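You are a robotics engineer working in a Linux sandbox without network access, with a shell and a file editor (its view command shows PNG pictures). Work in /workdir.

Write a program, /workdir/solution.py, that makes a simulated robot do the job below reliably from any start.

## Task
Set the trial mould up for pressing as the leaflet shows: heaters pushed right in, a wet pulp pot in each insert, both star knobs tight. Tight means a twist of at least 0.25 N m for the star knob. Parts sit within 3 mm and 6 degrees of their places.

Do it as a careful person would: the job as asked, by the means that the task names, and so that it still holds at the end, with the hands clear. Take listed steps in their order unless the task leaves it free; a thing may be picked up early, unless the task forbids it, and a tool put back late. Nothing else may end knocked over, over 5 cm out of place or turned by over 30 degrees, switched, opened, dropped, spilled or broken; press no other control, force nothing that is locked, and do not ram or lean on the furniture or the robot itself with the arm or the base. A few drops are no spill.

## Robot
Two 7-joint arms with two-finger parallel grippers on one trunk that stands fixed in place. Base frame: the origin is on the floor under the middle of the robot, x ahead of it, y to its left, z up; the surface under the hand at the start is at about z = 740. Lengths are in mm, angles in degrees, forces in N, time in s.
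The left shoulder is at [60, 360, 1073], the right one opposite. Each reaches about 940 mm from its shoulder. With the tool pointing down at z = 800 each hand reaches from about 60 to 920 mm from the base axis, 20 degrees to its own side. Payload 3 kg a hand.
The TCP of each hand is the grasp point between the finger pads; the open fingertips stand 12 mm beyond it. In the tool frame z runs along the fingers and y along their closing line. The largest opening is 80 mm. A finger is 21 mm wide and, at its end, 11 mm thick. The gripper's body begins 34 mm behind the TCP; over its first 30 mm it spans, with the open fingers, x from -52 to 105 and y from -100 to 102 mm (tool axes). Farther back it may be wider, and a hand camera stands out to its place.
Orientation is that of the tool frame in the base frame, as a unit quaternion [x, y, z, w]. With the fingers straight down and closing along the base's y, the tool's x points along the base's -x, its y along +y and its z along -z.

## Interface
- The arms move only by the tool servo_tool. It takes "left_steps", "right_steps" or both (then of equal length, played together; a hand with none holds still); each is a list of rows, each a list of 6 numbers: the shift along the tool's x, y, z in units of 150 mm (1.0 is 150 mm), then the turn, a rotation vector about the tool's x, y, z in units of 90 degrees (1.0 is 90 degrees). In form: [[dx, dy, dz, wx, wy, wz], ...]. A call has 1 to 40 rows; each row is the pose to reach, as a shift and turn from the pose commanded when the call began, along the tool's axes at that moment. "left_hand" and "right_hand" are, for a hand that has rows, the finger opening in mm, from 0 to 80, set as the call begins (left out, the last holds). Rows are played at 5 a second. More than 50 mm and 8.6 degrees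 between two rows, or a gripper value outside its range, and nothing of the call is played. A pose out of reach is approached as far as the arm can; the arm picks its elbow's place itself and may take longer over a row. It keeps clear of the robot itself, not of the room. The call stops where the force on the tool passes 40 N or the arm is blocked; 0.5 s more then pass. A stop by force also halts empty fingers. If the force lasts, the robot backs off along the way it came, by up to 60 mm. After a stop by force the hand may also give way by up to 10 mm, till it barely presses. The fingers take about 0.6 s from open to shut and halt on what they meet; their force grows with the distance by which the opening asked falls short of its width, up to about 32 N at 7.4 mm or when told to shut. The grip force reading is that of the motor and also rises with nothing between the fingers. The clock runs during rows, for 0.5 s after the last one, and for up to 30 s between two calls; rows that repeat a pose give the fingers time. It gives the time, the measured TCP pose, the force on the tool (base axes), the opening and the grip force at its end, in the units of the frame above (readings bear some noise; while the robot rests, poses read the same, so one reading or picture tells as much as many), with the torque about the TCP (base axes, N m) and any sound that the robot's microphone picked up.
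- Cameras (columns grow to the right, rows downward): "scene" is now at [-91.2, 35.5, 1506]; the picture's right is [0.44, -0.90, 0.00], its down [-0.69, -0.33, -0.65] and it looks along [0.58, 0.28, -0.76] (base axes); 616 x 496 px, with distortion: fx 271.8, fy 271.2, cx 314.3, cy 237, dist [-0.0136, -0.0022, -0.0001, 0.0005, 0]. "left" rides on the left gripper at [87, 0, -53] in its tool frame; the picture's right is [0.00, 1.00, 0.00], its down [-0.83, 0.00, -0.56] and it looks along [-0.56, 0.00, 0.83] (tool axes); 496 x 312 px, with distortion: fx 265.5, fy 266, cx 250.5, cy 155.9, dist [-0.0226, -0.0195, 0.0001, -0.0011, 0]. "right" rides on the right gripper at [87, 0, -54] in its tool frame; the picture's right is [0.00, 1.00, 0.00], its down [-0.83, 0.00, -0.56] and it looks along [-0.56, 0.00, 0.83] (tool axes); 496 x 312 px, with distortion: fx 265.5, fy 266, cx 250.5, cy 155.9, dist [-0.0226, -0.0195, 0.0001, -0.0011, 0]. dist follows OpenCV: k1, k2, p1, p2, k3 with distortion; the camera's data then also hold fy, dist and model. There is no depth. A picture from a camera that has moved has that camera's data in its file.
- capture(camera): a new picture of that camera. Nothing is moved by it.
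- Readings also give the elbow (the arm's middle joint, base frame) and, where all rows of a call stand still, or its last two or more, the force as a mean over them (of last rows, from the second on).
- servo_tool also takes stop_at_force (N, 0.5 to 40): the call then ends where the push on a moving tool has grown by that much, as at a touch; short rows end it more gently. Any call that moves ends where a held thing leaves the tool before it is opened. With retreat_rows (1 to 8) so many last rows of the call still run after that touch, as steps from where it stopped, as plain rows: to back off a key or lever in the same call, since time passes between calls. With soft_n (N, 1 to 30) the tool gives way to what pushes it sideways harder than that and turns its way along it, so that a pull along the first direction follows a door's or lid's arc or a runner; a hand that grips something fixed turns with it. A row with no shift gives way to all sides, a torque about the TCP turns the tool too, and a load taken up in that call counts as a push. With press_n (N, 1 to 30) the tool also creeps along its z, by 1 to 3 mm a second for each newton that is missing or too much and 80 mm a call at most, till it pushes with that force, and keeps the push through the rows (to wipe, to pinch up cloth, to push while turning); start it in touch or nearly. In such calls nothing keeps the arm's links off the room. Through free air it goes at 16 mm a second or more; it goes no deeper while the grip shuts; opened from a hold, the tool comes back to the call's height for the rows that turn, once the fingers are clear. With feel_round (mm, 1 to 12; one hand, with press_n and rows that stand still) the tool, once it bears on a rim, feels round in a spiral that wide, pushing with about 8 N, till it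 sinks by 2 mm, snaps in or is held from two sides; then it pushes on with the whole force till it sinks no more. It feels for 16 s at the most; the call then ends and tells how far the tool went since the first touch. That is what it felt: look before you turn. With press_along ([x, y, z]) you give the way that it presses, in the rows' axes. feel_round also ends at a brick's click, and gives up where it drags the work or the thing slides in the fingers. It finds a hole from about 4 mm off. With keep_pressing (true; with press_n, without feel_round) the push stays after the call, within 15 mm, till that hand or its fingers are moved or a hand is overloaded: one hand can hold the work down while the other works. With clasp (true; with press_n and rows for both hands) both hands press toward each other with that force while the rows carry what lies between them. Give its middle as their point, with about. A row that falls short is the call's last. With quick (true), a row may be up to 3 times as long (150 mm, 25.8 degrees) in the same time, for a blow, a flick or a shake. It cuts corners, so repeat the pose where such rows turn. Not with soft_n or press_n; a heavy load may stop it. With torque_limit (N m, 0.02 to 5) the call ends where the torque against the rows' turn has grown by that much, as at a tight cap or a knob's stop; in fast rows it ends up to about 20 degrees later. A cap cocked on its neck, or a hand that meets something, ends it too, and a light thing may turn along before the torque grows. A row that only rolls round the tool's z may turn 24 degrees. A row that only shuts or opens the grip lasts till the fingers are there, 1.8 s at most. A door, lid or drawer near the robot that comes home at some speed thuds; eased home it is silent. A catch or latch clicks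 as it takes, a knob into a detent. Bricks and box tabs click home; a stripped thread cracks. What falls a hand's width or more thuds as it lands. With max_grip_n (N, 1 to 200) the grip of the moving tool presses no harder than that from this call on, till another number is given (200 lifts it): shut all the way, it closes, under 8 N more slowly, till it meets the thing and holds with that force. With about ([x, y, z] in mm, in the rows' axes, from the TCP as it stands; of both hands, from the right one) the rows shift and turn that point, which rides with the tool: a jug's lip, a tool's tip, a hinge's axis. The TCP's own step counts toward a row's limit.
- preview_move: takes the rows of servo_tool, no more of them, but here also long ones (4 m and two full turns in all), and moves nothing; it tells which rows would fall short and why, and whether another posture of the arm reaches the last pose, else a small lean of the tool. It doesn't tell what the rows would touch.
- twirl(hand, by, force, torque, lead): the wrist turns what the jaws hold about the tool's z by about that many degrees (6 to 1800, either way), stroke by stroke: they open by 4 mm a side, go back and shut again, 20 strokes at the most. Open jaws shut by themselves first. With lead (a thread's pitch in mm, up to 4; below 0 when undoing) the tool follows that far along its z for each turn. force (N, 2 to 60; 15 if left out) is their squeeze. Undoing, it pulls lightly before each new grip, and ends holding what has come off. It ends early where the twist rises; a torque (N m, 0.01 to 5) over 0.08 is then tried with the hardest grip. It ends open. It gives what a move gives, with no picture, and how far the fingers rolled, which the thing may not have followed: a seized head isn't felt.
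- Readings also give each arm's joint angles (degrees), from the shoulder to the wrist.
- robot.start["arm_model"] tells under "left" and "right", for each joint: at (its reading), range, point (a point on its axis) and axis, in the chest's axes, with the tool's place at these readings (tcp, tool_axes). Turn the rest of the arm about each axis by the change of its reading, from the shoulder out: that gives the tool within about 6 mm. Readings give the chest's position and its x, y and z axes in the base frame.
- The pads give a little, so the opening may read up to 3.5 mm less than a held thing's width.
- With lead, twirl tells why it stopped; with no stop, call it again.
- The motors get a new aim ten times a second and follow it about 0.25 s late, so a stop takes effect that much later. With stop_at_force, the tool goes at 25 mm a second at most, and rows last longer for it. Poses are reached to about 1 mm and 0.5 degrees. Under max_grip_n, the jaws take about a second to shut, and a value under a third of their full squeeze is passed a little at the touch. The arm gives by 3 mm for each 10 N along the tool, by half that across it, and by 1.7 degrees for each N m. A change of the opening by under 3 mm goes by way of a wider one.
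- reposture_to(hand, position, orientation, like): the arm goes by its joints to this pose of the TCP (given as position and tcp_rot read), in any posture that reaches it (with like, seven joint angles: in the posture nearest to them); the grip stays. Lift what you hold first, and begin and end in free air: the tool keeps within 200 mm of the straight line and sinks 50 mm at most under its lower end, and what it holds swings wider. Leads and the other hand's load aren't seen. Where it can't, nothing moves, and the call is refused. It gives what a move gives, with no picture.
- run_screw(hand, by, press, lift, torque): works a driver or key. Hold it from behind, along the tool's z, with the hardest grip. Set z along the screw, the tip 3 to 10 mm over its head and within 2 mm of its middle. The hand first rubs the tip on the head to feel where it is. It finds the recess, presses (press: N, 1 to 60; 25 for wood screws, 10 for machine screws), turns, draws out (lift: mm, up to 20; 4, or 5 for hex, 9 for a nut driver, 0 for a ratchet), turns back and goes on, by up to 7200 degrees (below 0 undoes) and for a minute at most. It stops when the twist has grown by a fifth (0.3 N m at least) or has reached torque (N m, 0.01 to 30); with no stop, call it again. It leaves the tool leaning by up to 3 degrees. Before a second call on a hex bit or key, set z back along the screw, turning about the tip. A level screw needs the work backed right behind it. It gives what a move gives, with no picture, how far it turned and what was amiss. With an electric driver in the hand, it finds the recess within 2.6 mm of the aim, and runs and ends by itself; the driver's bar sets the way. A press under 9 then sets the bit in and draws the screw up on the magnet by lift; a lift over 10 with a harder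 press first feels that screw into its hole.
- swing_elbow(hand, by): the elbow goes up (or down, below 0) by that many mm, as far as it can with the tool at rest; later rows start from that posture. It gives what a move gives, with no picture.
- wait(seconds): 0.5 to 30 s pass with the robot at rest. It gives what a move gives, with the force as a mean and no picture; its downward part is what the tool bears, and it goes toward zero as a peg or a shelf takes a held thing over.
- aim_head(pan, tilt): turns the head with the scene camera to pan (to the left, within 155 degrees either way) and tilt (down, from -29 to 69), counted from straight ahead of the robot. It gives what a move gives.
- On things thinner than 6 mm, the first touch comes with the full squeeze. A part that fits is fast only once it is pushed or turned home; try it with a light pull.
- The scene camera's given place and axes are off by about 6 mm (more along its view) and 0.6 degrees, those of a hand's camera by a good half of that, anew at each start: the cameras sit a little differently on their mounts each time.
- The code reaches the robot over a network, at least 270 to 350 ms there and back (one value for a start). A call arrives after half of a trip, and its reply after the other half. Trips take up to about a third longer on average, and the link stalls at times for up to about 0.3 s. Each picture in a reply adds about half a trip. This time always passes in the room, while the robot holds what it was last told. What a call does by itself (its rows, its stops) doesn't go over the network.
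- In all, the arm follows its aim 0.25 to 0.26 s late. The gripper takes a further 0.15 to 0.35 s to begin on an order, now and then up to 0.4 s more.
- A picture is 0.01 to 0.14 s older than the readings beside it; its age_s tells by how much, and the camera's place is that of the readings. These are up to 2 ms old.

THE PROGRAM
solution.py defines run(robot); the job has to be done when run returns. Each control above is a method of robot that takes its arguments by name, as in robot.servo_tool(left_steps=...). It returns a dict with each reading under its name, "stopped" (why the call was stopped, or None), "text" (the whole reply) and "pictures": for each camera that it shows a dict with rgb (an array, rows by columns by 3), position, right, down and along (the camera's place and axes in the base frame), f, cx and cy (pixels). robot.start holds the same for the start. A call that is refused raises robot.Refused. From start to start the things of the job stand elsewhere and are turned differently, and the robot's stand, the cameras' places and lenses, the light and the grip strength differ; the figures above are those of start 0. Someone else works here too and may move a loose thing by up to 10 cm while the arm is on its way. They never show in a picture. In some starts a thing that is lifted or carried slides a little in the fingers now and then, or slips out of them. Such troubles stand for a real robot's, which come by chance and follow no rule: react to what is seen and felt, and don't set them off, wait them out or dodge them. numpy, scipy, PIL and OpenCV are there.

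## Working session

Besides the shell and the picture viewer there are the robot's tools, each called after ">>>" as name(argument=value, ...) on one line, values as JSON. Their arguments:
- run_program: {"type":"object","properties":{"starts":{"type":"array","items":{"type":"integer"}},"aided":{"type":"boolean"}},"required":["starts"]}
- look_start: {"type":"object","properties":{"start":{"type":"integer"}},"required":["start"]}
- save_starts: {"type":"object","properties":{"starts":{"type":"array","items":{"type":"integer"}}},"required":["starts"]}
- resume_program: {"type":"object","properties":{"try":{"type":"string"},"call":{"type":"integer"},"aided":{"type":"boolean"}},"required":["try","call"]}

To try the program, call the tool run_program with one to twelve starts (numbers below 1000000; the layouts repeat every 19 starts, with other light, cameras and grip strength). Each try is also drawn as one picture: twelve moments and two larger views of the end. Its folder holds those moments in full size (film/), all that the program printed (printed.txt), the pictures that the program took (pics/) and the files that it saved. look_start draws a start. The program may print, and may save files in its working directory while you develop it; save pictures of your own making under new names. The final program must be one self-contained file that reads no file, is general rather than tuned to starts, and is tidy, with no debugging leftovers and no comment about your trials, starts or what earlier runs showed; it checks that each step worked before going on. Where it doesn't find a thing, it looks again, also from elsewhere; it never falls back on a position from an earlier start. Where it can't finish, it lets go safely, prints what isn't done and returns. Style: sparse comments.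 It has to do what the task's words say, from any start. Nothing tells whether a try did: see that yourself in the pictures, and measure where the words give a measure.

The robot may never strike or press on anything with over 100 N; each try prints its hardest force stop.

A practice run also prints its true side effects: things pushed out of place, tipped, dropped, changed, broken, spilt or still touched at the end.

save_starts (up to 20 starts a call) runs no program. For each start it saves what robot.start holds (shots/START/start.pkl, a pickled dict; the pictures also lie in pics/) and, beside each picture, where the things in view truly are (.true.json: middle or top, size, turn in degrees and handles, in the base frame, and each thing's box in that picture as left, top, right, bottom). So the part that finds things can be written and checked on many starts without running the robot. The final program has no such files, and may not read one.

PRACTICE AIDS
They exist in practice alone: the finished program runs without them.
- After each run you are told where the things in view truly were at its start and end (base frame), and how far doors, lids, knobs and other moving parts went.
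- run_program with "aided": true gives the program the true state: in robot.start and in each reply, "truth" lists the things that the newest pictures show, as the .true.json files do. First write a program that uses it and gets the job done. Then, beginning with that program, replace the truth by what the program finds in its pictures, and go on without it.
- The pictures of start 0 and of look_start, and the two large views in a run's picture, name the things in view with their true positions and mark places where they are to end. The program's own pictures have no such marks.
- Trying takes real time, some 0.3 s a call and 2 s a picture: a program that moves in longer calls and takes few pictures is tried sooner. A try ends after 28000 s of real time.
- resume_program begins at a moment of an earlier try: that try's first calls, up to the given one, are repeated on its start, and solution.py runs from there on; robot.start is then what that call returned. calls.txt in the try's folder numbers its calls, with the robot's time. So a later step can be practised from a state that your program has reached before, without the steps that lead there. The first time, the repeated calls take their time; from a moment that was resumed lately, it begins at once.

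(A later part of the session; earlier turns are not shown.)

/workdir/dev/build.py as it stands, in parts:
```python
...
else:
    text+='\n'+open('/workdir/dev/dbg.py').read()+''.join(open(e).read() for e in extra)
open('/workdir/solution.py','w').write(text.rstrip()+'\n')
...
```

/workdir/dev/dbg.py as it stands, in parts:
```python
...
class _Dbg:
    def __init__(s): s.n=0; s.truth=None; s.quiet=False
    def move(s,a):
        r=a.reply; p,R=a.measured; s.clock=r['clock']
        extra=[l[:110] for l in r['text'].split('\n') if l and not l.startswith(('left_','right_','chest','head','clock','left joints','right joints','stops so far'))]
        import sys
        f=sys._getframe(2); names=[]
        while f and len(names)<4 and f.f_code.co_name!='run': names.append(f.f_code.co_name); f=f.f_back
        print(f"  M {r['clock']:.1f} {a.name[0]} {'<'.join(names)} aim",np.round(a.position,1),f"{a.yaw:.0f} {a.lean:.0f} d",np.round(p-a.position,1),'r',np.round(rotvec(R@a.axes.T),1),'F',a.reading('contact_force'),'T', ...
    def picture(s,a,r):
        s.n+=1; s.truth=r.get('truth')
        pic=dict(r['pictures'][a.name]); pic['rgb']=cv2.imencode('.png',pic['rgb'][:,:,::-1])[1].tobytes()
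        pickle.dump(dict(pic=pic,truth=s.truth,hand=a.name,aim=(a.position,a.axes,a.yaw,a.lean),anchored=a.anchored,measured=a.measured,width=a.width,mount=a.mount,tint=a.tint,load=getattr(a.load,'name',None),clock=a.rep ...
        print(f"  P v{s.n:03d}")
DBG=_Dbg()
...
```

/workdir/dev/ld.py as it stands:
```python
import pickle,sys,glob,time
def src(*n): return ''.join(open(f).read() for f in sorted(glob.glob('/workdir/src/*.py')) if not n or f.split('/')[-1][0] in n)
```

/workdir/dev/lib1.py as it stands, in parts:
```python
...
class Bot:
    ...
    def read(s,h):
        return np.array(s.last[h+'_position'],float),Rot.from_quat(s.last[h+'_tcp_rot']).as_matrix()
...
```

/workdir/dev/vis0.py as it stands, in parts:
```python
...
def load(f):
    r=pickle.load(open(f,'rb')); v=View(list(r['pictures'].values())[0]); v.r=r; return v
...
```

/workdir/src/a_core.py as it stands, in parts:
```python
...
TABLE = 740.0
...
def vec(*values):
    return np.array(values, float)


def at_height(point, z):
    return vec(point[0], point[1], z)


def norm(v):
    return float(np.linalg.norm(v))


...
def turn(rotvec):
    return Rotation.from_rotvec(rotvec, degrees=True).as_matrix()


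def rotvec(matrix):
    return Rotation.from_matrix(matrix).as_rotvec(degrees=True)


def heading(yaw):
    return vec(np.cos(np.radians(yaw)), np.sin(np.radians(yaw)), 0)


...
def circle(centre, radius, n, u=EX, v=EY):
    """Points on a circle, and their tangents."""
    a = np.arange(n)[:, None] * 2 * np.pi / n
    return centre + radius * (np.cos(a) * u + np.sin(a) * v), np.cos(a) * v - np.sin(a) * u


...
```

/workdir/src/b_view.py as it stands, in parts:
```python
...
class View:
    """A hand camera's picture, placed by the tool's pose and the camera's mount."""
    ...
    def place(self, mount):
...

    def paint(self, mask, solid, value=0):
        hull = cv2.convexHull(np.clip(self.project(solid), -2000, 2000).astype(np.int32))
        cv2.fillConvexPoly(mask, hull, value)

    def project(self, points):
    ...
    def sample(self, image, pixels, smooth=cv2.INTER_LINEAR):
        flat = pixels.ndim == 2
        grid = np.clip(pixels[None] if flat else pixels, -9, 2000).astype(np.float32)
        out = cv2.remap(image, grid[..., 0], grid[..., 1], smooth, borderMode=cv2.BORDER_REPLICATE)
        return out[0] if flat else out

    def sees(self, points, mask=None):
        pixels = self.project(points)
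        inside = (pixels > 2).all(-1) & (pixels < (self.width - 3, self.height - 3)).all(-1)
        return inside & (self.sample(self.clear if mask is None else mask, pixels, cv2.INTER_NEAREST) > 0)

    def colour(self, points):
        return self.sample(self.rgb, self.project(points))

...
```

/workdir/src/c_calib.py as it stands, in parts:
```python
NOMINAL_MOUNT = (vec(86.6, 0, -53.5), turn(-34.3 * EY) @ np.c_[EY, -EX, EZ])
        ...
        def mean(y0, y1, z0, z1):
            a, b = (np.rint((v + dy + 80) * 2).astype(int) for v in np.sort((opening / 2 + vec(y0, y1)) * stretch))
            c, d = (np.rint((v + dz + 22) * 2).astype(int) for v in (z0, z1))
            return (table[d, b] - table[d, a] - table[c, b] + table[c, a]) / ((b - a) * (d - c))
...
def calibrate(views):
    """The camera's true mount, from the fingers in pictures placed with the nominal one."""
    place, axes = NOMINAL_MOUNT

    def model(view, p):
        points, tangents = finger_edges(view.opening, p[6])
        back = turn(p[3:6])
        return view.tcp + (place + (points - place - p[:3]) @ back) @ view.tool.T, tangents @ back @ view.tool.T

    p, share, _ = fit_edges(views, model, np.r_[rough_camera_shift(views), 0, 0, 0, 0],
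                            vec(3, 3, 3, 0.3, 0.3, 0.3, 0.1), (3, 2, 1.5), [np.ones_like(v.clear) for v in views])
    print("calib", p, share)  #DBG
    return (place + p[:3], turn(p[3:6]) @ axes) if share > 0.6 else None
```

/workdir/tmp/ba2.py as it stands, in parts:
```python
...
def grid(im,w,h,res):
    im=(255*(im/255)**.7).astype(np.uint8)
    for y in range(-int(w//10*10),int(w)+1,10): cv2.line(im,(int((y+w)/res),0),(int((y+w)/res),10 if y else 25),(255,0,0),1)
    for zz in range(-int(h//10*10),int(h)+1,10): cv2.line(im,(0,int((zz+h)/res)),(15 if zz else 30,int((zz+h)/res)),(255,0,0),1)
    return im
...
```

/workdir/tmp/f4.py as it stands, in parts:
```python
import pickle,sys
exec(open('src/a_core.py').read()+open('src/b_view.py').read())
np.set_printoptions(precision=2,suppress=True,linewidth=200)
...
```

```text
 arm is stretched; short by 58.0 mm and 3.0 degrees; no clear posture reaches the last pose from here; it does with the tool turned by [-14.0, -4.0, 0.0] degrees about the base axes)', 'truth': [{'name': 'cartridge heater', 'centre': [395.0, -107.0, 764.0], 'size': [18.0, 18.0, 96.0], 'yaw': -89.0, 'tilt': 90, 'foot_top_z': [754.0, 774.0]}, {'name': 'cavity insert', 'centre': [354.0, 228.0, 760.0], 'size': [52.0, 52.0, 40.0], 'yaw': 20.0, 'tilt': 0, 'foot_top_z': [740.0, 780.0]}, {'name': 'wet pulp pot', 'centre': [486.0, 284.0, 756.0], 'size': [48.0, 48.0, 32.0], 'yaw': 177.0, 'tilt': 0, 'foot_top_z': [740.0, 772.0]}, {'name': 'cartridge heater', 'centre': [396.0, -165.0, 764.0], 'size': [18.0, 18.0, 96.0], 'yaw': -89.0, 'tilt': 90, 'foot_top_z': [754.0, 774.0]}, {'name': 'cavity insert', 'centre': [323.0, 374.0, 760.0], 'size': [52.0, 52.0, 40.0], 'yaw': 86.0, 'tilt': 0, 'foot_top_z': [740.0, 780.0]}, {'name': 'wet pulp pot', 'centre': [396.0,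 370.0, 756.0], 'size': [48.0, 48.0, 32.0], 'yaw': -96.0, 'tilt': 0, 'foot_top_z': [740.0, 772.0]}, {'name': 'cartridge heater', 'centre': [397.0, -223.0, 764.0], 'size': [18.0, 18.0, 96.0], 'yaw': -89.0, 'tilt': 90, 'foot_top_z': [754.0, 774.0]}, {'name': 'cavity insert', 'centre': [392.0, 568.0, 760.0], 'size': [52.0, 52.0, 40.0], 'yaw': -122.0, 'tilt': 0, 'foot_top_z': [740.0, 780.0]}, {'name': 'wet pulp pot', 'centre': [393.0, 453.0, 756.0], 'size': [48.0, 48.0, 32.0], 'yaw': -107.0, 'tilt': 0, 'foot_top_z': [740.0, 772.0]}, {'name': 'heat sensor', 'centre': [482.0, -229.0, 759.0], 'size': [15.0, 15.0, 38.0], 'yaw': -40.0, 'tilt': 0, 'foot_top_z': [740.0, 778.0]}, {'name': 'punch plate', 'centre': [614.0, 397.0, 763.0], 'size': [252.0, 48.0, 39.0], 'yaw': -70.0, 'tilt': 3, 'foot_top_z': [737.0, 788.0]}, {'name': 'stop sleeve', 'centre': [543.0, -73.0, 758.0], 'size': [25.0, 25.0, 36.0], 'yaw': -59.0, 'tilt': 0, 'foot_top_z': [740.0, 776.0]}, {'name': 'stop sleeve', 'centre': [360.0, 118.0, 758.0], 'size': [25.0, 25.0, 36.0], 'yaw': -41.0, 'tilt': 0, 'foot_top_z': [740.0, 776.0]}, {'name': 'star knob', 'centre': [533.0, -320.0, 749.0], 'size': [37.0, 37.0, 17.0], 'yaw': -107.0, 'tilt': 0, 'foot_top_z': [740.0, 757.0]}, {'name': 'star knob', 'centre': [620.0, -208.0, 749.0], 'size': [37.0, 37.0, 17.0], 'yaw': 94.0, 'tilt': 0, 'foot_top_z': [740.0, 757.0]}, {'name': 'mould base', 'centre': [505.0, 100.0, 794.0], 'size': [264.0, 108.0, 107.0], 'yaw': -90.0, 'tilt': 0, 'foot_top_z': [740.0, 847.0]}], 'pictures': {}}

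start 28: the program ran to its end; ended at 24 s after 21 calls; force stops 0; side effects: none; picture: runs/020_start28/film.png
truly, at the start (base frame, mm): cartridge heater middle [549.0, -43.0, 764.0], turned -86.0 degrees; cavity insert middle [531.0, 310.0, 760.0], turned 82.0 degrees; wet pulp pot middle [572.0, 430.0, 756.0], turned -100.0 degrees; cartridge heater middle [553.0, -101.0, 764.0], turned -86.0 degrees; cavity insert middle [484.0, 413.0, 760.0], turned 42.0 degrees; wet pulp pot middle [488.0, 564.0, 756.0], turned -85.0 degrees; cartridge heater middle [558.0, -158.0, 764.0], turned -86.0 degrees; cavity insert middle [547.0, 645.0, 760.0], turned -67.0 degrees; wet pulp pot middle [703.0, 647.0, 756.0], turned -169.0 degrees; heat sensor middle [651.0, -158.0, 759.0], turned -158.0 degrees; punch plate middle [759.0, 432.0, 763.0], turned -177.0 degrees; stop sleeve middle [470.0, 88.0, 758.0], turned 81.0 degrees; stop sleeve middle [790.0, 217.0, 758.0], turned -113.0 degrees; star knob middle [709.0, -281.0, 749.0], turned -38.0 degrees; star knob middle [833.0, -241.0, 749.0], turned -69.0 degrees; white sensor block middle [545.0, -260.0, 749.0], turned -90.0 degrees
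truly, at the end (base frame, mm): cartridge heater middle [549.0, -43.0, 764.0], turned -86.0 degrees; cavity insert middle [531.0, 310.0, 760.0], turned 82.0 degrees; wet pulp pot middle [572.0, 430.0, 756.0], turned -100.0 degrees; cartridge heater middle [553.0, -101.0, 764.0], turned -86.0 degrees; cavity insert middle [484.0, 413.0, 760.0], turned 42.0 degrees; wet pulp pot middle [488.0, 564.0, 756.0], turned -85.0 degrees; cartridge heater middle [558.0, -158.0, 764.0], turned -86.0 degrees; cavity insert middle [547.0, 645.0, 760.0], turned -67.0 degrees; wet pulp pot middle [703.0, 647.0, 756.0], turned -169.0 degrees; heat sensor middle [651.0, -158.0, 759.0], turned -158.0 degrees; punch plate middle [759.0, 432.0, 763.0], turned -177.0 degrees; stop sleeve middle [470.0, 88.0, 758.0], turned 81.0 degrees; star knob middle [709.0, -281.0, 749.0], turned -38.0 degrees; star knob middle [833.0, -241.0, 749.0], turned -69.0 degrees; white heater cradle middle [556.0, -100.0, 752.0], turned -86.0 degrees; mould base middle [655.0, 150.0, 794.0], turned -90.0 degrees
tretched; short by 58.0 mm and 3.0 degrees; no clear posture reaches the last pose from here; it does with the tool turned by [-14.0, -4.0, 0.0] degrees about the base axes)', 'truth': [{'name': 'cartridge heater', 'centre': [549.0, -43.0, 764.0], 'size': [18.0, 18.0, 96.0], 'yaw': -86.0, 'tilt': 90, 'foot_top_z': [754.0, 774.0]}, {'name': 'cavity insert', 'centre': [531.0, 310.0, 760.0], 'size': [52.0, 52.0, 40.0], 'yaw': 82.0, 'tilt': 0, 'foot_top_z': [740.0, 780.0]}, {'name': 'wet pulp pot', 'centre': [572.0, 430.0, 756.0], 'size': [48.0, 48.0, 32.0], 'yaw': -100.0, 'tilt': 0, 'foot_top_z': [740.0, 772.0]}, {'name': 'cartridge heater', 'centre': [553.0, -101.0, 764.0], 'size': [18.0, 18.0, 96.0],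 'yaw': -86.0, 'tilt': 90, 'foot_top_z': [754.0, 774.0]}, {'name': 'cavity insert', 'centre': [484.0, 413.0, 760.0], 'size': [52.0, 52.0, 40.0], 'yaw': 42.0, 'tilt': 0, 'foot_top_z': [740.0, 780.0]}, {'name': 'wet pulp pot', 'centre': [488.0, 564.0, 756.0], 'size': [48.0, 48.0, 32.0], 'yaw': -85.0, 'tilt': 0, 'foot_top_z': [740.0, 772.0]}, {'name': 'cartridge heater', 'centre': [558.0, -158.0, 764.0], 'size': [18.0, 18.0, 96.0], 'yaw': -86.0, 'tilt': 90, 'foot_top_z': [754.0, 774.0]}, {'name': 'cavity insert', 'centre': [547.0, 645.0, 760.0], 'size': [52.0, 52.0, 40.0], 'yaw': -67.0, 'tilt': 0, 'foot_top_z': [740.0, 780.0]}, {'name': 'wet pulp pot', 'centre': [703.0, 647.0, 756.0], 'size': [48.0, 48.0, 32.0], 'yaw': -169.0, 'tilt': 0, 'foot_top_z': [740.0, 772.0]}, {'name': 'heat sensor', 'centre': [651.0, -158.0, 759.0], 'size': [15.0, 15.0, 38.0], 'yaw': -158.0, 'tilt': 0, 'foot_top_z': [740.0, 778.0]}, {'name': 'punch plate', 'centre': [759.0, 432.0, 763.0], 'size': [252.0, 48.0, 39.0], 'yaw': -177.0, 'tilt': 2, 'foot_top_z': [738.0, 787.0]}, {'name': 'stop sleeve', 'centre': [470.0, 88.0, 758.0], 'size': [25.0, 25.0, 36.0], 'yaw': 81.0, 'tilt': 0, 'foot_top_z': [740.0, 776.0]}, {'name': 'stop sleeve', 'centre': [790.0, 217.0, 758.0], 'size': [25.0, 25.0, 36.0], 'yaw': -113.0, 'tilt': 0, 'foot_top_z': [740.0, 776.0]}, {'name': 'star knob', 'centre': [709.0, -281.0, 749.0], 'size': [37.0, 37.0, 17.0], 'yaw': -38.0, 'tilt': 0, 'foot_top_z': [740.0, 757.0]}, {'name': 'star knob', 'centre': [833.0, -241.0, 749.0], 'size': [37.0, 37.0, 17.0], 'yaw': -69.0, 'tilt': 0, 'foot_top_z': [740.0, 757.0]}, {'name': 'white heater cradle', 'centre': [556.0, -100.0, 752.0], 'size': [170.0, 100.0, 25.0], 'yaw': -86.0, 'tilt': 0, 'foot_top_z': [740.0, 765.0]}], 'pictures': {}}
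```

```bash
cd /workdir; python3 - <<'E'
s=open('dev/dbg.py').read()
s=s.replace('print(f"  M','s.log(f"  M').replace('print(f"  P','s.log(f"  P').replace("    def move(s,a):","    def log(s,*a):\n        with open('log.txt','a') as f: print(*a,file=f)\n    def move(s,a):")
open('dev/dbg.py','w').write(s)
E
sed -i 's/print("calib", p, share)/DBG.log("calib", p, share)/' src/c_calib.py
grep -h calib runs/020_start*/printed.txt | head -8; grep ' M ' runs/020_start19/printed.txt | cut -c1-130; grep -o "'text': '[^']*'" runs/020_start19/printed.txt | cut -c1-900; grep -o "^{.\{600\}" runs/020_start19/printed.txt
cat >> dev/ld.py <<'E'
class _D:
    def log(s,*a):
        if VERB: print(*a)
VERB=False
DBG=_D()
def loadv(f,mount=None,tint=None):
    d=pickle.load(open(f,'rb')); pic=dict(d['pic']); pic['rgb']=cv2.imdecode(np.frombuffer(pic['rgb'],np.uint8),1)[:,:,::-1]
    p,R=d['measured']; a,A=d['aim'][:2]; t=0.7 if d['anchored'] and norm(p-a)<4 else 1
    v=View(pic,a+t*(p-a),turn(t*rotvec(R@A.T))@A,d['width'],d['mount'] if mount is None else mount); v.d=d; v.truth=d['truth']; v.hand=d['hand']; v.raw=pic['rgb']; v.file=f
    if hasattr(v,'set_tint'): v.set_tint(d['tint'] if tint is None else tint)
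    return v
def draw(v,P,s=3,col=(255,0,0),im=None):
    if im is None: im=cv2.resize(np.ascontiguousarray(v.raw),None,fx=s,fy=s,interpolation=cv2.INTER_CUBIC)
    for u in v.project(P): cv2.circle(im,tuple(np.round((np.clip(u,-99,999)+.5)*s*16-8).astype(int).tolist()),16,col,-1,cv2.LINE_AA,4)
    return im
def save(ims,cols=2,out='/workdir/tmp/m.png'):
    H=max(i.shape[0] for i in ims); W=max(i.shape[1] for i in ims); M=np.zeros(((len(ims)+cols-1)//cols*H,cols*W,3),np.uint8)
    for k,im in enumerate(ims): M[k//cols*H:k//cols*H+im.shape[0],k%cols*W:k%cols*W+im.shape[1]]=im
    cv2.imwrite(out,M[:,:,::-1])
E
```

```text
calib [-2.3  -0.92  6.74  0.01  0.   -0.15 -0.04] 0.9347826086956522
calib [ 4.2  -2.49 -6.46 -0.08 -0.01 -0.03  0.06] 0.9528985507246377
calib [-4.25  1.13  2.   -0.03 -0.05 -0.27  0.01] 0.8985507246376812
calib [-0.34  1.91  3.03  0.22 -0.05 -0.04  0.03] 0.9311594202898551
calib [ 2.3   0.74 -5.46  0.12  0.03  0.07  0.01] 0.9456521739130435
calib [ 3.38  2.82  2.04 -0.1   0.    0.17 -0.05] 0.9420289855072463
calib [-0.73  3.62  0.7  -0.14  0.02 -0.12  0.02] 0.9347826086956522
calib [ 0.32  0.2  -0.3   0.17  0.02 -0.14 -0.06] 0.9384057971014492
  M 0.9 l anchor aim [ 439.   308.2 1070. ] 0 0 d [ 1.2 -0.1  1.3] r [-0.1  0.   0. ] F [0.1, 0.6, -0.3] T [0.0, 0.0, -0.01] w 79.
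  M 1.9 r anchor aim [ 597.4 -131.3 1011.5] 0 0 d [0.  0.1 0. ] r [0. 0. 0.] F [0.9, -0.1, 1.0] T [-0.02, -0.03, 0.04] w 80.1 0.0 
  M 4.7 l  aim [391.9 350.  977.2] 0 -34 d [0.2 0.2 1.7] r [ 0.2 -0.2 -0.1] F [0.1, -0.3, -1.3] T [0.04, 0.01, 0.0] w 79.9 0.2 
  M 4.7 r  aim [ 391.9 -250.   977.2] 0 -34 d [-0.5 -0.5  1.7] r [ 0.1  0.2 -0. ] F [0.1, 0.0, 0.1] T [0.03, -0.01, 0.01] w 80.1 0
  M 7.8 l  aim [527.4 350.  985.9] 0 -24 d [ 0.3  0.4 -1. ] r [-0.1  0.   0. ] F [-0.5, 0.0, 0.1] T [-0.02, 0.01, 0.03] w 20.1 0.0
  M 7.8 r  aim [ 527.4 -250.   985.9] 0 -24 d [0.9 0.4 0.6] r [-0.1  0.   0. ] F [-0.4, 0.6, 0.2] T [-0.01, 0.02, 0.01] w 20.3 0.0
  M 10.9 l  aim [ 651.1  350.  1027.1] 0 -14 d [2.6 0.7 0.9] r [-0.1  0.1  0. ] F [0.3, -0.5, 0.4] T [-0.01, -0.01, 0.01] w 79.8 0
  M 10.9 r  aim [ 651.1 -250.  1027.1] 0 -14 d [ 1.9  0.5 -0. ] r [0.  0.  0.2] F [-0.2, -0.5, -1.0] T [-0.01, 0.02, -0.01] w 80.1
  M 15.3 l  aim [ 651.1  650.  1027.1] 0 -14 d [-0.9 -3.   0.7] r [-0.1  0.1 -0.1] F [-0.7, 0.4, 0.0] T [-0.03, -0.01, 0.01] w 20.
  M 15.3 r  aim [ 651.1   50.  1027.1] 0 -14 d [-3.5  0.2 -1. ] r [0.  0.  0.1] F [-0.2, 0.2, -1.2] T [0.0, -0.03, 0.02] w 19.9 0.
  M 18.4 l  aim [527.4 650.  985.9] 0 -24 d [-0.2  0.8 -0.3] r [-0.2 -0.2  0. ] F [0.5, -0.3, -0.4] T [0.01, -0.01, -0.02] w 79.9 
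  M 18.4 r  aim [527.4  50.  985.9] 0 -24 d [ 0.  -0.1  1.8] r [-0.   0.1 -0.2] F [0.5, -0.4, 0.0] T [0.05, 0.0, -0.03] w 79.9 0.1
  M 21.6 l  aim [391.9 650.  977.2] 0 -34 d [-2.  -2.   0.6] r [-0.3 -0.   0.2] F [-0.1, 0.7, 1.1] T [0.02, 0.0, -0.03] w 20.2 0.0
  M 21.6 r  aim [391.9  50.  977.2] 0 -34 d [ 0.3 -1.2 -1.6] r [-0.1 -0.   0.1] F [0.6, 0.2, 0.4] T [0.02, 0.03, -0.01] w 19.9 0.0
'text': 'left hand would fall short: row 1, 2, 3 (row 1: the arm is stretched; short by 59.0 mm and 3.0 degrees; no clear posture reaches the last pose from here; it does with the tool turned by [-14.0, -4.0, 0.0] degrees about the base axes)'
{'stopped': None, 'text': 'left hand would fall short: row 1, 2, 3 (row 1: the arm is stretched; short by 59.0 mm and 3.0 degrees; no clear posture reaches the last pose from here; it does with the tool turned by [-14.0, -4.0, 0.0] degrees about the base axes)', 'left hand would fall short': 'row 1, 2, 3 (row 1: the arm is stretched; short by 59.0 mm and 3.0 degrees; no clear posture reaches the last pose from here; it does with the tool turned by [-14.0, -4.0, 0.0] degrees about the base axes)', 'truth': [{'name': 'cartridge heater', 'centre': [463.0, 112.0, 764.0], 'size': [18.0, 18.0, 96.0],
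```

```bash
cd /workdir; python3 - <<'E'
s=open('src/b_view.py').read()
s=s.replace('''    def paint(self''','''    def set_tint(self, tint):
        """Lightness, and redness and blueness against green, all relative to the table."""
        red, green, blue = np.moveaxis(np.log(self.rgb + 6) - tint.astype(np.float32), -1, 0)
        self.tone = np.dstack([green, red - green, blue - green])

    def paint(self''')
s+='''def table_tint(views):
    points = Grid(vec(560, 250, TABLE), (180, 420), 8).points
    tones = np.log(np.vstack([view.colour(points)[view.sees(points)] for view in views]) + 6)
    return np.median(tones - tones[:, 1:2], axis=0) + np.median(tones[:, 1])


COLOURS = {
    "table": lambda light, red, blue: (abs(red + blue) < 0.10) & (abs(red - blue) < 0.08),
    "brass": lambda light, red, blue: (red - blue > 0.33) & (blue < -0.14) | (light > 0.55) & (blue < -0.06) & (red > -0.05),
    "pulp": lambda light, red, blue: (abs(red - 0.17) < 0.07) & (abs(blue) < 0.045) & (light > -0.4),
    "blue": lambda light, red, blue: (blue > 0.2) & (blue - red > 0.3),
    "green": lambda light, red, blue: (red < -0.17) & (blue < -0.12),
    "red": lambda light, red, blue: (red > 0.33) & (blue > -0.1),
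    "pale": lambda light, red, blue: (abs(red - 0.13) < 0.09) & (abs(blue - 0.08) < 0.1) & (red + blue > 0.11) & (light > -0.35),
    "black": lambda light, red, blue: (light < -0.2) & (red + blue > 0.07) & (abs(red - blue) < 0.25),
}


def coloured(tone, colour):
    return COLOURS[colour](*np.moveaxis(tone, -1, 0))


class Grid:
    """Level raster, with x along its rows and y along its columns."""

    def __init__(self, centre, half, step):
        self.step = step
        x, y = (c + np.arange(-h, h + 1e-6, step) for c, h in zip(centre, np.broadcast_to(half, 2)))
        self.points = np.stack(np.broadcast_arrays(x[:, None], y[None], centre[2]), -1).astype(float)

    def total(self, field, offsets, weights=None):
        """At each cell, the weighted sum of a field over a pattern of offsets."""
        cells = np.rint(offsets[:, :2] / self.step).astype(int)
        rim = np.abs(cells).max()
        padded = np.pad(field, rim)
        rows, columns = field.shape
        out = np.zeros_like(field)
        for k, (i, j) in enumerate(cells + rim):
            part = padded[i:i + rows, j:j + columns]
            out += part if weights is None else part * weights[k]
        return out

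    def peaks(self, score, least, apart):
        size = 2 * int(apart / self.step) + 1
        cells = np.argwhere((score >= least) & (score == ndimage.maximum_filter(score, size)))
        return sorted(map(tuple, cells), key=lambda cell: -score[cell])


class Level:
    """A picture laid out on a level plane, where patterns of edges and colours are sought."""

    def __init__(self, view, grid):
        self.grid = grid
        self.seen = view.sees(grid.points).astype(np.float32)
        self.tone = view.sample(view.tone, view.project(grid.points))
        smooth = cv2.GaussianBlur(self.tone, (0, 0), 0.9)
        dx, dy = np.gradient(smooth, axis=(0, 1))
        field = ((dx + 1j * dy) ** 2).sum(-1)
        self.edge = (self.seen * field / (np.abs(field) + 0.03 ** 2)).astype(np.complex64)

    def edge_score(self, points, tangents):
        """How well edges run along the pattern (1 at best), and the share of it in sight."""
        weights = (-(tangents[:, 0] - 1j * tangents[:, 1]) ** 2).astype(np.complex64)
        seen = self.grid.total(self.seen, points)
        return self.grid.total(self.edge, points, weights).real / np.maximum(seen, 1), seen / len(points)

    def colour_score(self, points, colour):
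        hits = self.grid.total(coloured(self.tone, colour) * self.seen, points)
        return hits / np.maximum(self.grid.total(self.seen, points), 1)


'''
open('src/b_view.py','w').write(s)
E
cat >> dev/ld.py <<'E'
def survey(run,n=12):
    V=[loadv(f,NOMINAL_MOUNT) for f in sorted(glob.glob(f'/workdir/runs/{run}/v*.pkl'))[:n]]
    for h in('left','right'):
        W=[v for v in V if v.hand==h]; m=calibrate(W)
        for v in W: v.place(m)
        t=table_tint(W)
        for v in W: v.set_tint(t); v.mount=m; v.tint=t
    T=[]
    for v in V:
        for t in v.truth or []:
            if not any(t['name']==u['name'] and norm(vec(*t['centre'])-u['centre'])<6 for u in T): T.append(t)
    return V,T
def cached(run):
    import os
    f=f'/workdir/tmp/sv_{run}.pkl'
    if not os.path.exists(f): pickle.dump(survey(run),open(f,'wb'))
    return pickle.load(open(f,'rb'))
E
cat > tmp/f6.py <<'E'
exec(open('dev/ld.py').read()); exec(src('a','b','c'))
ims=[]
for s,k in((21,2),(24,3),(28,4),(26,9),(23,6),(25,10)):
    V,T=cached(f'020_start{s}'); v=V[k]
    im=np.zeros_like(v.raw)
    for c,col in(('table',(0,90,0)),('pale',(150,150,150)),('black',(60,0,90)),('pulp',(255,180,180)),('brass',(255,255,0)),('blue',(0,0,255)),('green',(0,255,0)),('red',(255,0,0))): im[coloured(v.tone,c)]=col
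    im[v.clear==0]//=2
    ims+=[v.raw[::-1,::-1],im[::-1,::-1]]
save(ims,4)
E
python3 tmp/f6.py
```

```text
(no output)
```

View /workdir/tmp/m.png

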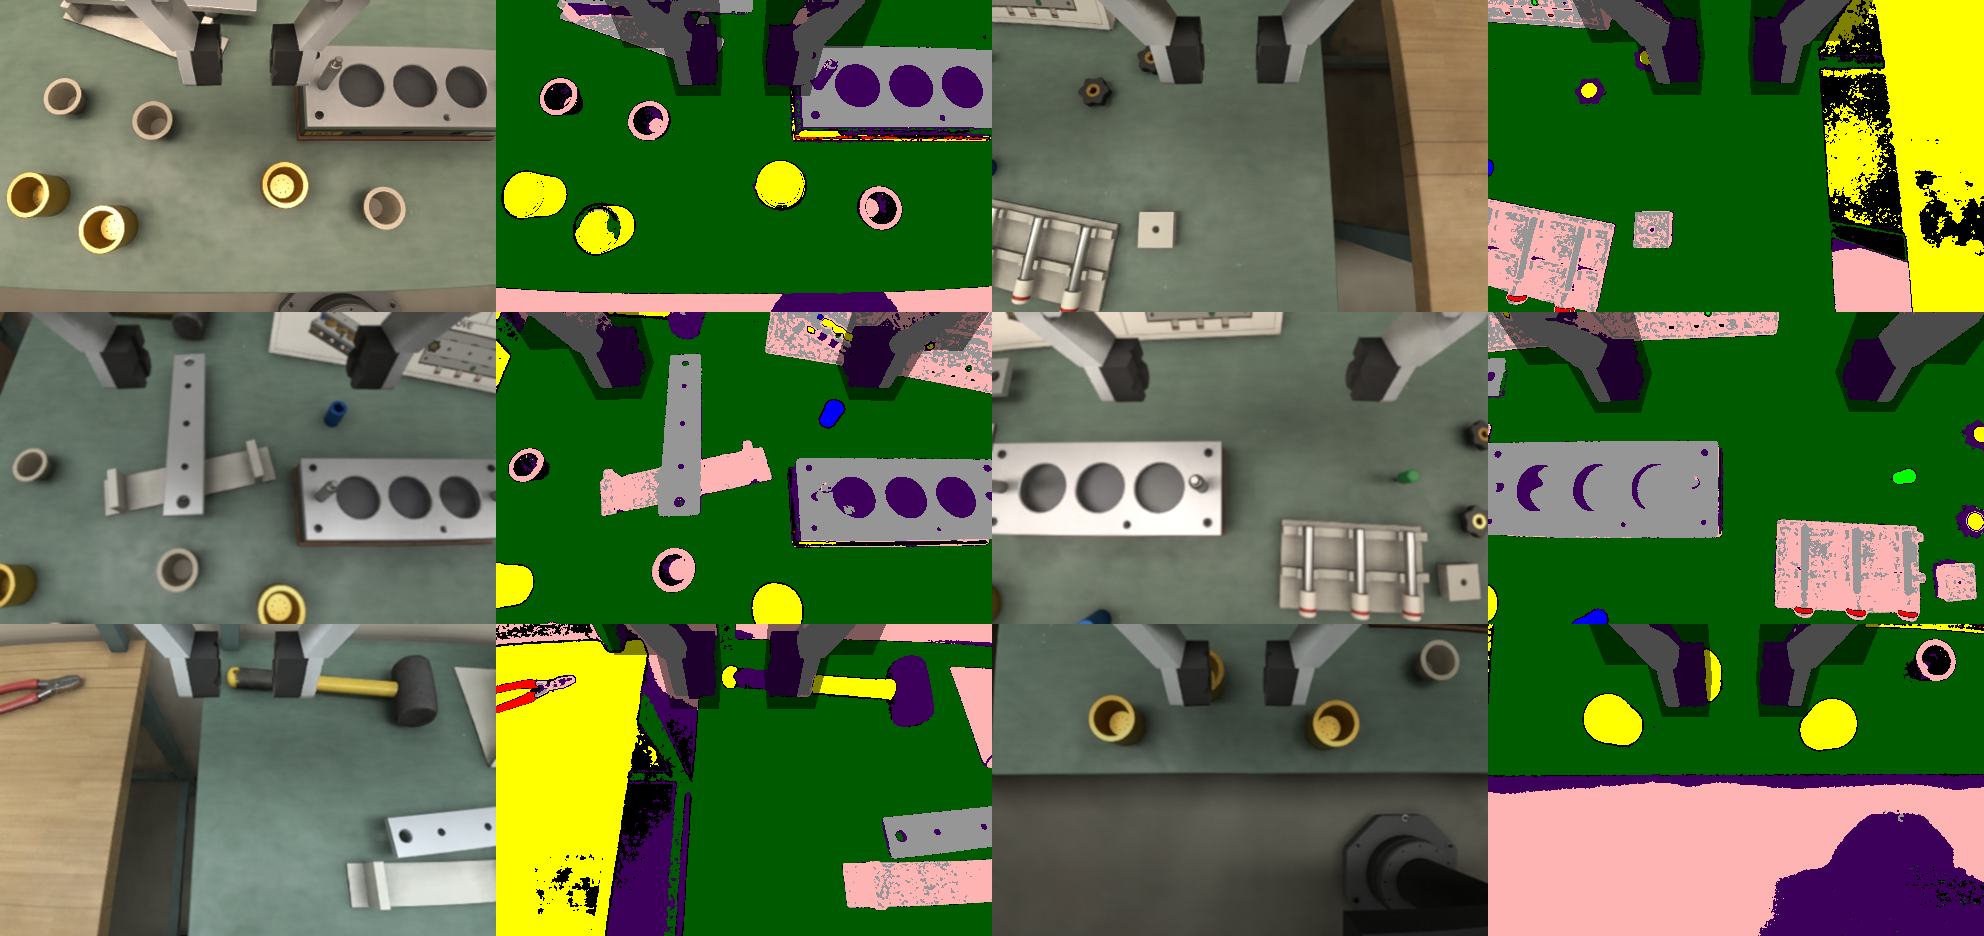

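```bash
cd /workdir; cat > tmp/f7.py <<'E'
exec(open('dev/ld.py').read()); exec(src('a','b','c'))
np.set_printoptions(precision=1,suppress=True,linewidth=200)
from collections import defaultdict
A=defaultdict(list); r=0.2
for s in range(19,29):
    V,T=cached(f'020_start{s}')
    for t in T:
        n=t['name']; c=vec(*t['centre']); z=t['foot_top_z'][1]; yaw=0; h=(32,32)
        if n=='cartridge heater': z=767; yaw=t['yaw']+90; h=(16,54)
        elif n=='punch plate':
            if t['tilt']>1: continue
            yaw=t['yaw']; h=(32,132)
        elif n=='mould base': z=792; yaw=90; h=(60,138)
        elif n.startswith('white'): continue
        U,W=np.meshgrid(np.arange(-h[1],h[1]+.01,r),np.arange(-h[0],h[0]+.01,r))
        P=at_height(c,z)+U[...,None]*heading(yaw)+W[...,None]*heading(yaw+90)
        for v in V:
            if norm((v.eye-c)[:2])<130 and v.sees(P[::20,::20]).mean()>.97: A[n].append(v.sample(v.raw.astype(np.float32),v.project(P),cv2.INTER_CUBIC))
ims={}
for n,L in A.items():
    m=np.mean(L,0); ims[n]=np.clip(m,0,255).astype(np.uint8); H,W=m.shape[:2]
    if H==W:
        rr=np.hypot(*np.meshgrid(np.arange(W)-W//2,np.arange(H)-H//2)); p=np.array([m[(np.rint(rr)==k)].mean(0) for k in range(150)]); g=np.linalg.norm(np.gradient(p,axis=0),axis=1)
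        print(n,len(L),[(round(k*r,1),round(float(g[k]),1)) for k in range(2,148) if g[k]==g[max(0,k-5):k+6].max() and g[k]>.7])
    else:
        def prof(p,tag):
            g=np.linalg.norm(np.gradient(p,axis=0),axis=1); print(n,len(L),tag,[(round((k-len(p)//2)*r,1),round(float(g[k]),1)) for k in range(2,len(p)-2) if g[k]==g[max(0,k-5):k+6].max() and g[k]>1.2])
        if 'heater' in n: prof(m[H//2-15:H//2+15].mean(0),'along'); prof(m[:,W//2+50:W//2+120].mean(1),'shaft'); prof(m[:,W//2-170:W//2-130].mean(1),'head')
        if 'plate' in n: prof(m[H//2-5:H//2+5].mean(0),'along'); prof(m[:,W//2+100:W//2+200].mean(1),'across')
        if 'base' in n: prof(m[H//2-5:H//2+5].mean(0),'along'); prof(m[H//2+180:H//2+190].mean(0),'screws'); prof(m[:,W//2-5:W//2+5].mean(1),'across'); prof(m[:,W//2+575:W//2+585].mean(1),'scr across'); prof(m[:,W//2-165:W//2-155].mean(1),'sensor')
M=np.zeros((1260,1700,3),np.uint8); x=0
for n,im in ims.items():
    if im.shape[0]==im.shape[1]: M[:321,x:x+321]=im; x+=325
M[325:926,:1381]=ims['mould base']; M[930:1251,:1321]=ims['punch plate']; M[325:866,1400:1561]=ims['cartridge heater'].transpose(1,0,2)
save([cv2.resize(M,None,fx=.7,fy=.7)],1)
E
python3 tmp/f7.py
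```

```text
cartridge heater 22 along [(-48.2, 13.9), (-43.2, 13.1), (-39.6, 13.8), (-23.6, 8.4), (-20.4, 4.2), (45.4, 8.4), (50.6, 1.7)]
cartridge heater 22 shaft [(-12.0, 1.7), (-6.4, 1.4), (-3.0, 13.2), (3.0, 16.7), (6.0, 5.3)]
cartridge heater 22 head [(-14.0, 2.0), (-8.2, 6.8), (8.0, 5.7)]
cavity insert 27 [(1.8, 1.2), (4.2, 1.4), (10.4, 4.9), (16.0, 4.0), (20.0, 18.8), (25.4, 16.6)]
wet pulp pot 30 [(18.4, 12.4), (24.0, 9.9)]
heat sensor 7 [(5.0, 2.8)]
punch plate 2 along [(-125.4, 12.0), (-117.2, 13.1), (-113.8, 3.0), (-100.8, 16.6), (-67.6, 20.6), (-64.8, 1.5), (-58.8, 19.7), (-3.8, 18.7), (5.6, 17.8), (60.0, 20.9), (68.8, 19.0), (102.0, 16.8), (106.8, 1.2), (114.2, 6.2), (117.6, 14.9), (118.8, 14.3), (126.0, 13.6)]
punch plate 2 across [(-28.2, 2.1), (-23.0, 13.3), (25.0, 13.2)]
stop sleeve 12 [(8.0, 16.2), (11.8, 11.0), (18.0, 0.7)]
star knob 14 [(4.4, 13.5), (8.6, 9.8), (20.2, 2.0)]
mould base 6 along [(-129.0, 17.3), (-123.2, 4.9), (-116.0, 4.8), (-105.4, 1.7), (-102.6, 10.5), (-98.0, 1.6), (-93.4, 1.3), (-90.4, 13.7), (-84.4, 1.2), (-42.0, 2.0), (-36.4, 19.4), (-27.0, 17.6), (20.0, 2.4), (23.2, 3.2), (27.2, 19.3), (36.8, 16.5), (81.6, 1.9), (83.2, 1.6), (85.4, 1.6), (90.0, 16.5), (94.4, 1.7), (100.0, 2.6), (103.4, 8.3), (107.6, 1.3), (123.0, 1.8), (126.6, 1.7), (131.0, 1.5), (136.6, 1.6)]
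mould base 6 screws [(-129.0, 23.8), (-119.8, 20.0), (-110.6, 19.7), (-35.8, 15.3), (-28.0, 20.8), (111.6, 20.8), (116.0, 4.8), (121.4, 17.5), (129.4, 15.5)]
mould base 6 across [(-50.2, 12.1), (-26.8, 14.5), (-23.6, 2.6), (26.8, 14.6), (48.6, 13.7), (49.8, 13.7)]
mould base 6 scr across [(-50.0, 9.5), (-42.0, 14.6), (-37.2, 3.1), (-33.0, 17.7), (-9.2, 12.7), (5.6, 13.6), (32.4, 15.4), (41.4, 18.1), (49.6, 16.3)]
mould base 6 sensor [(-50.0, 10.7), (33.6, 14.1), (42.6, 19.0), (49.6, 16.9)]
```

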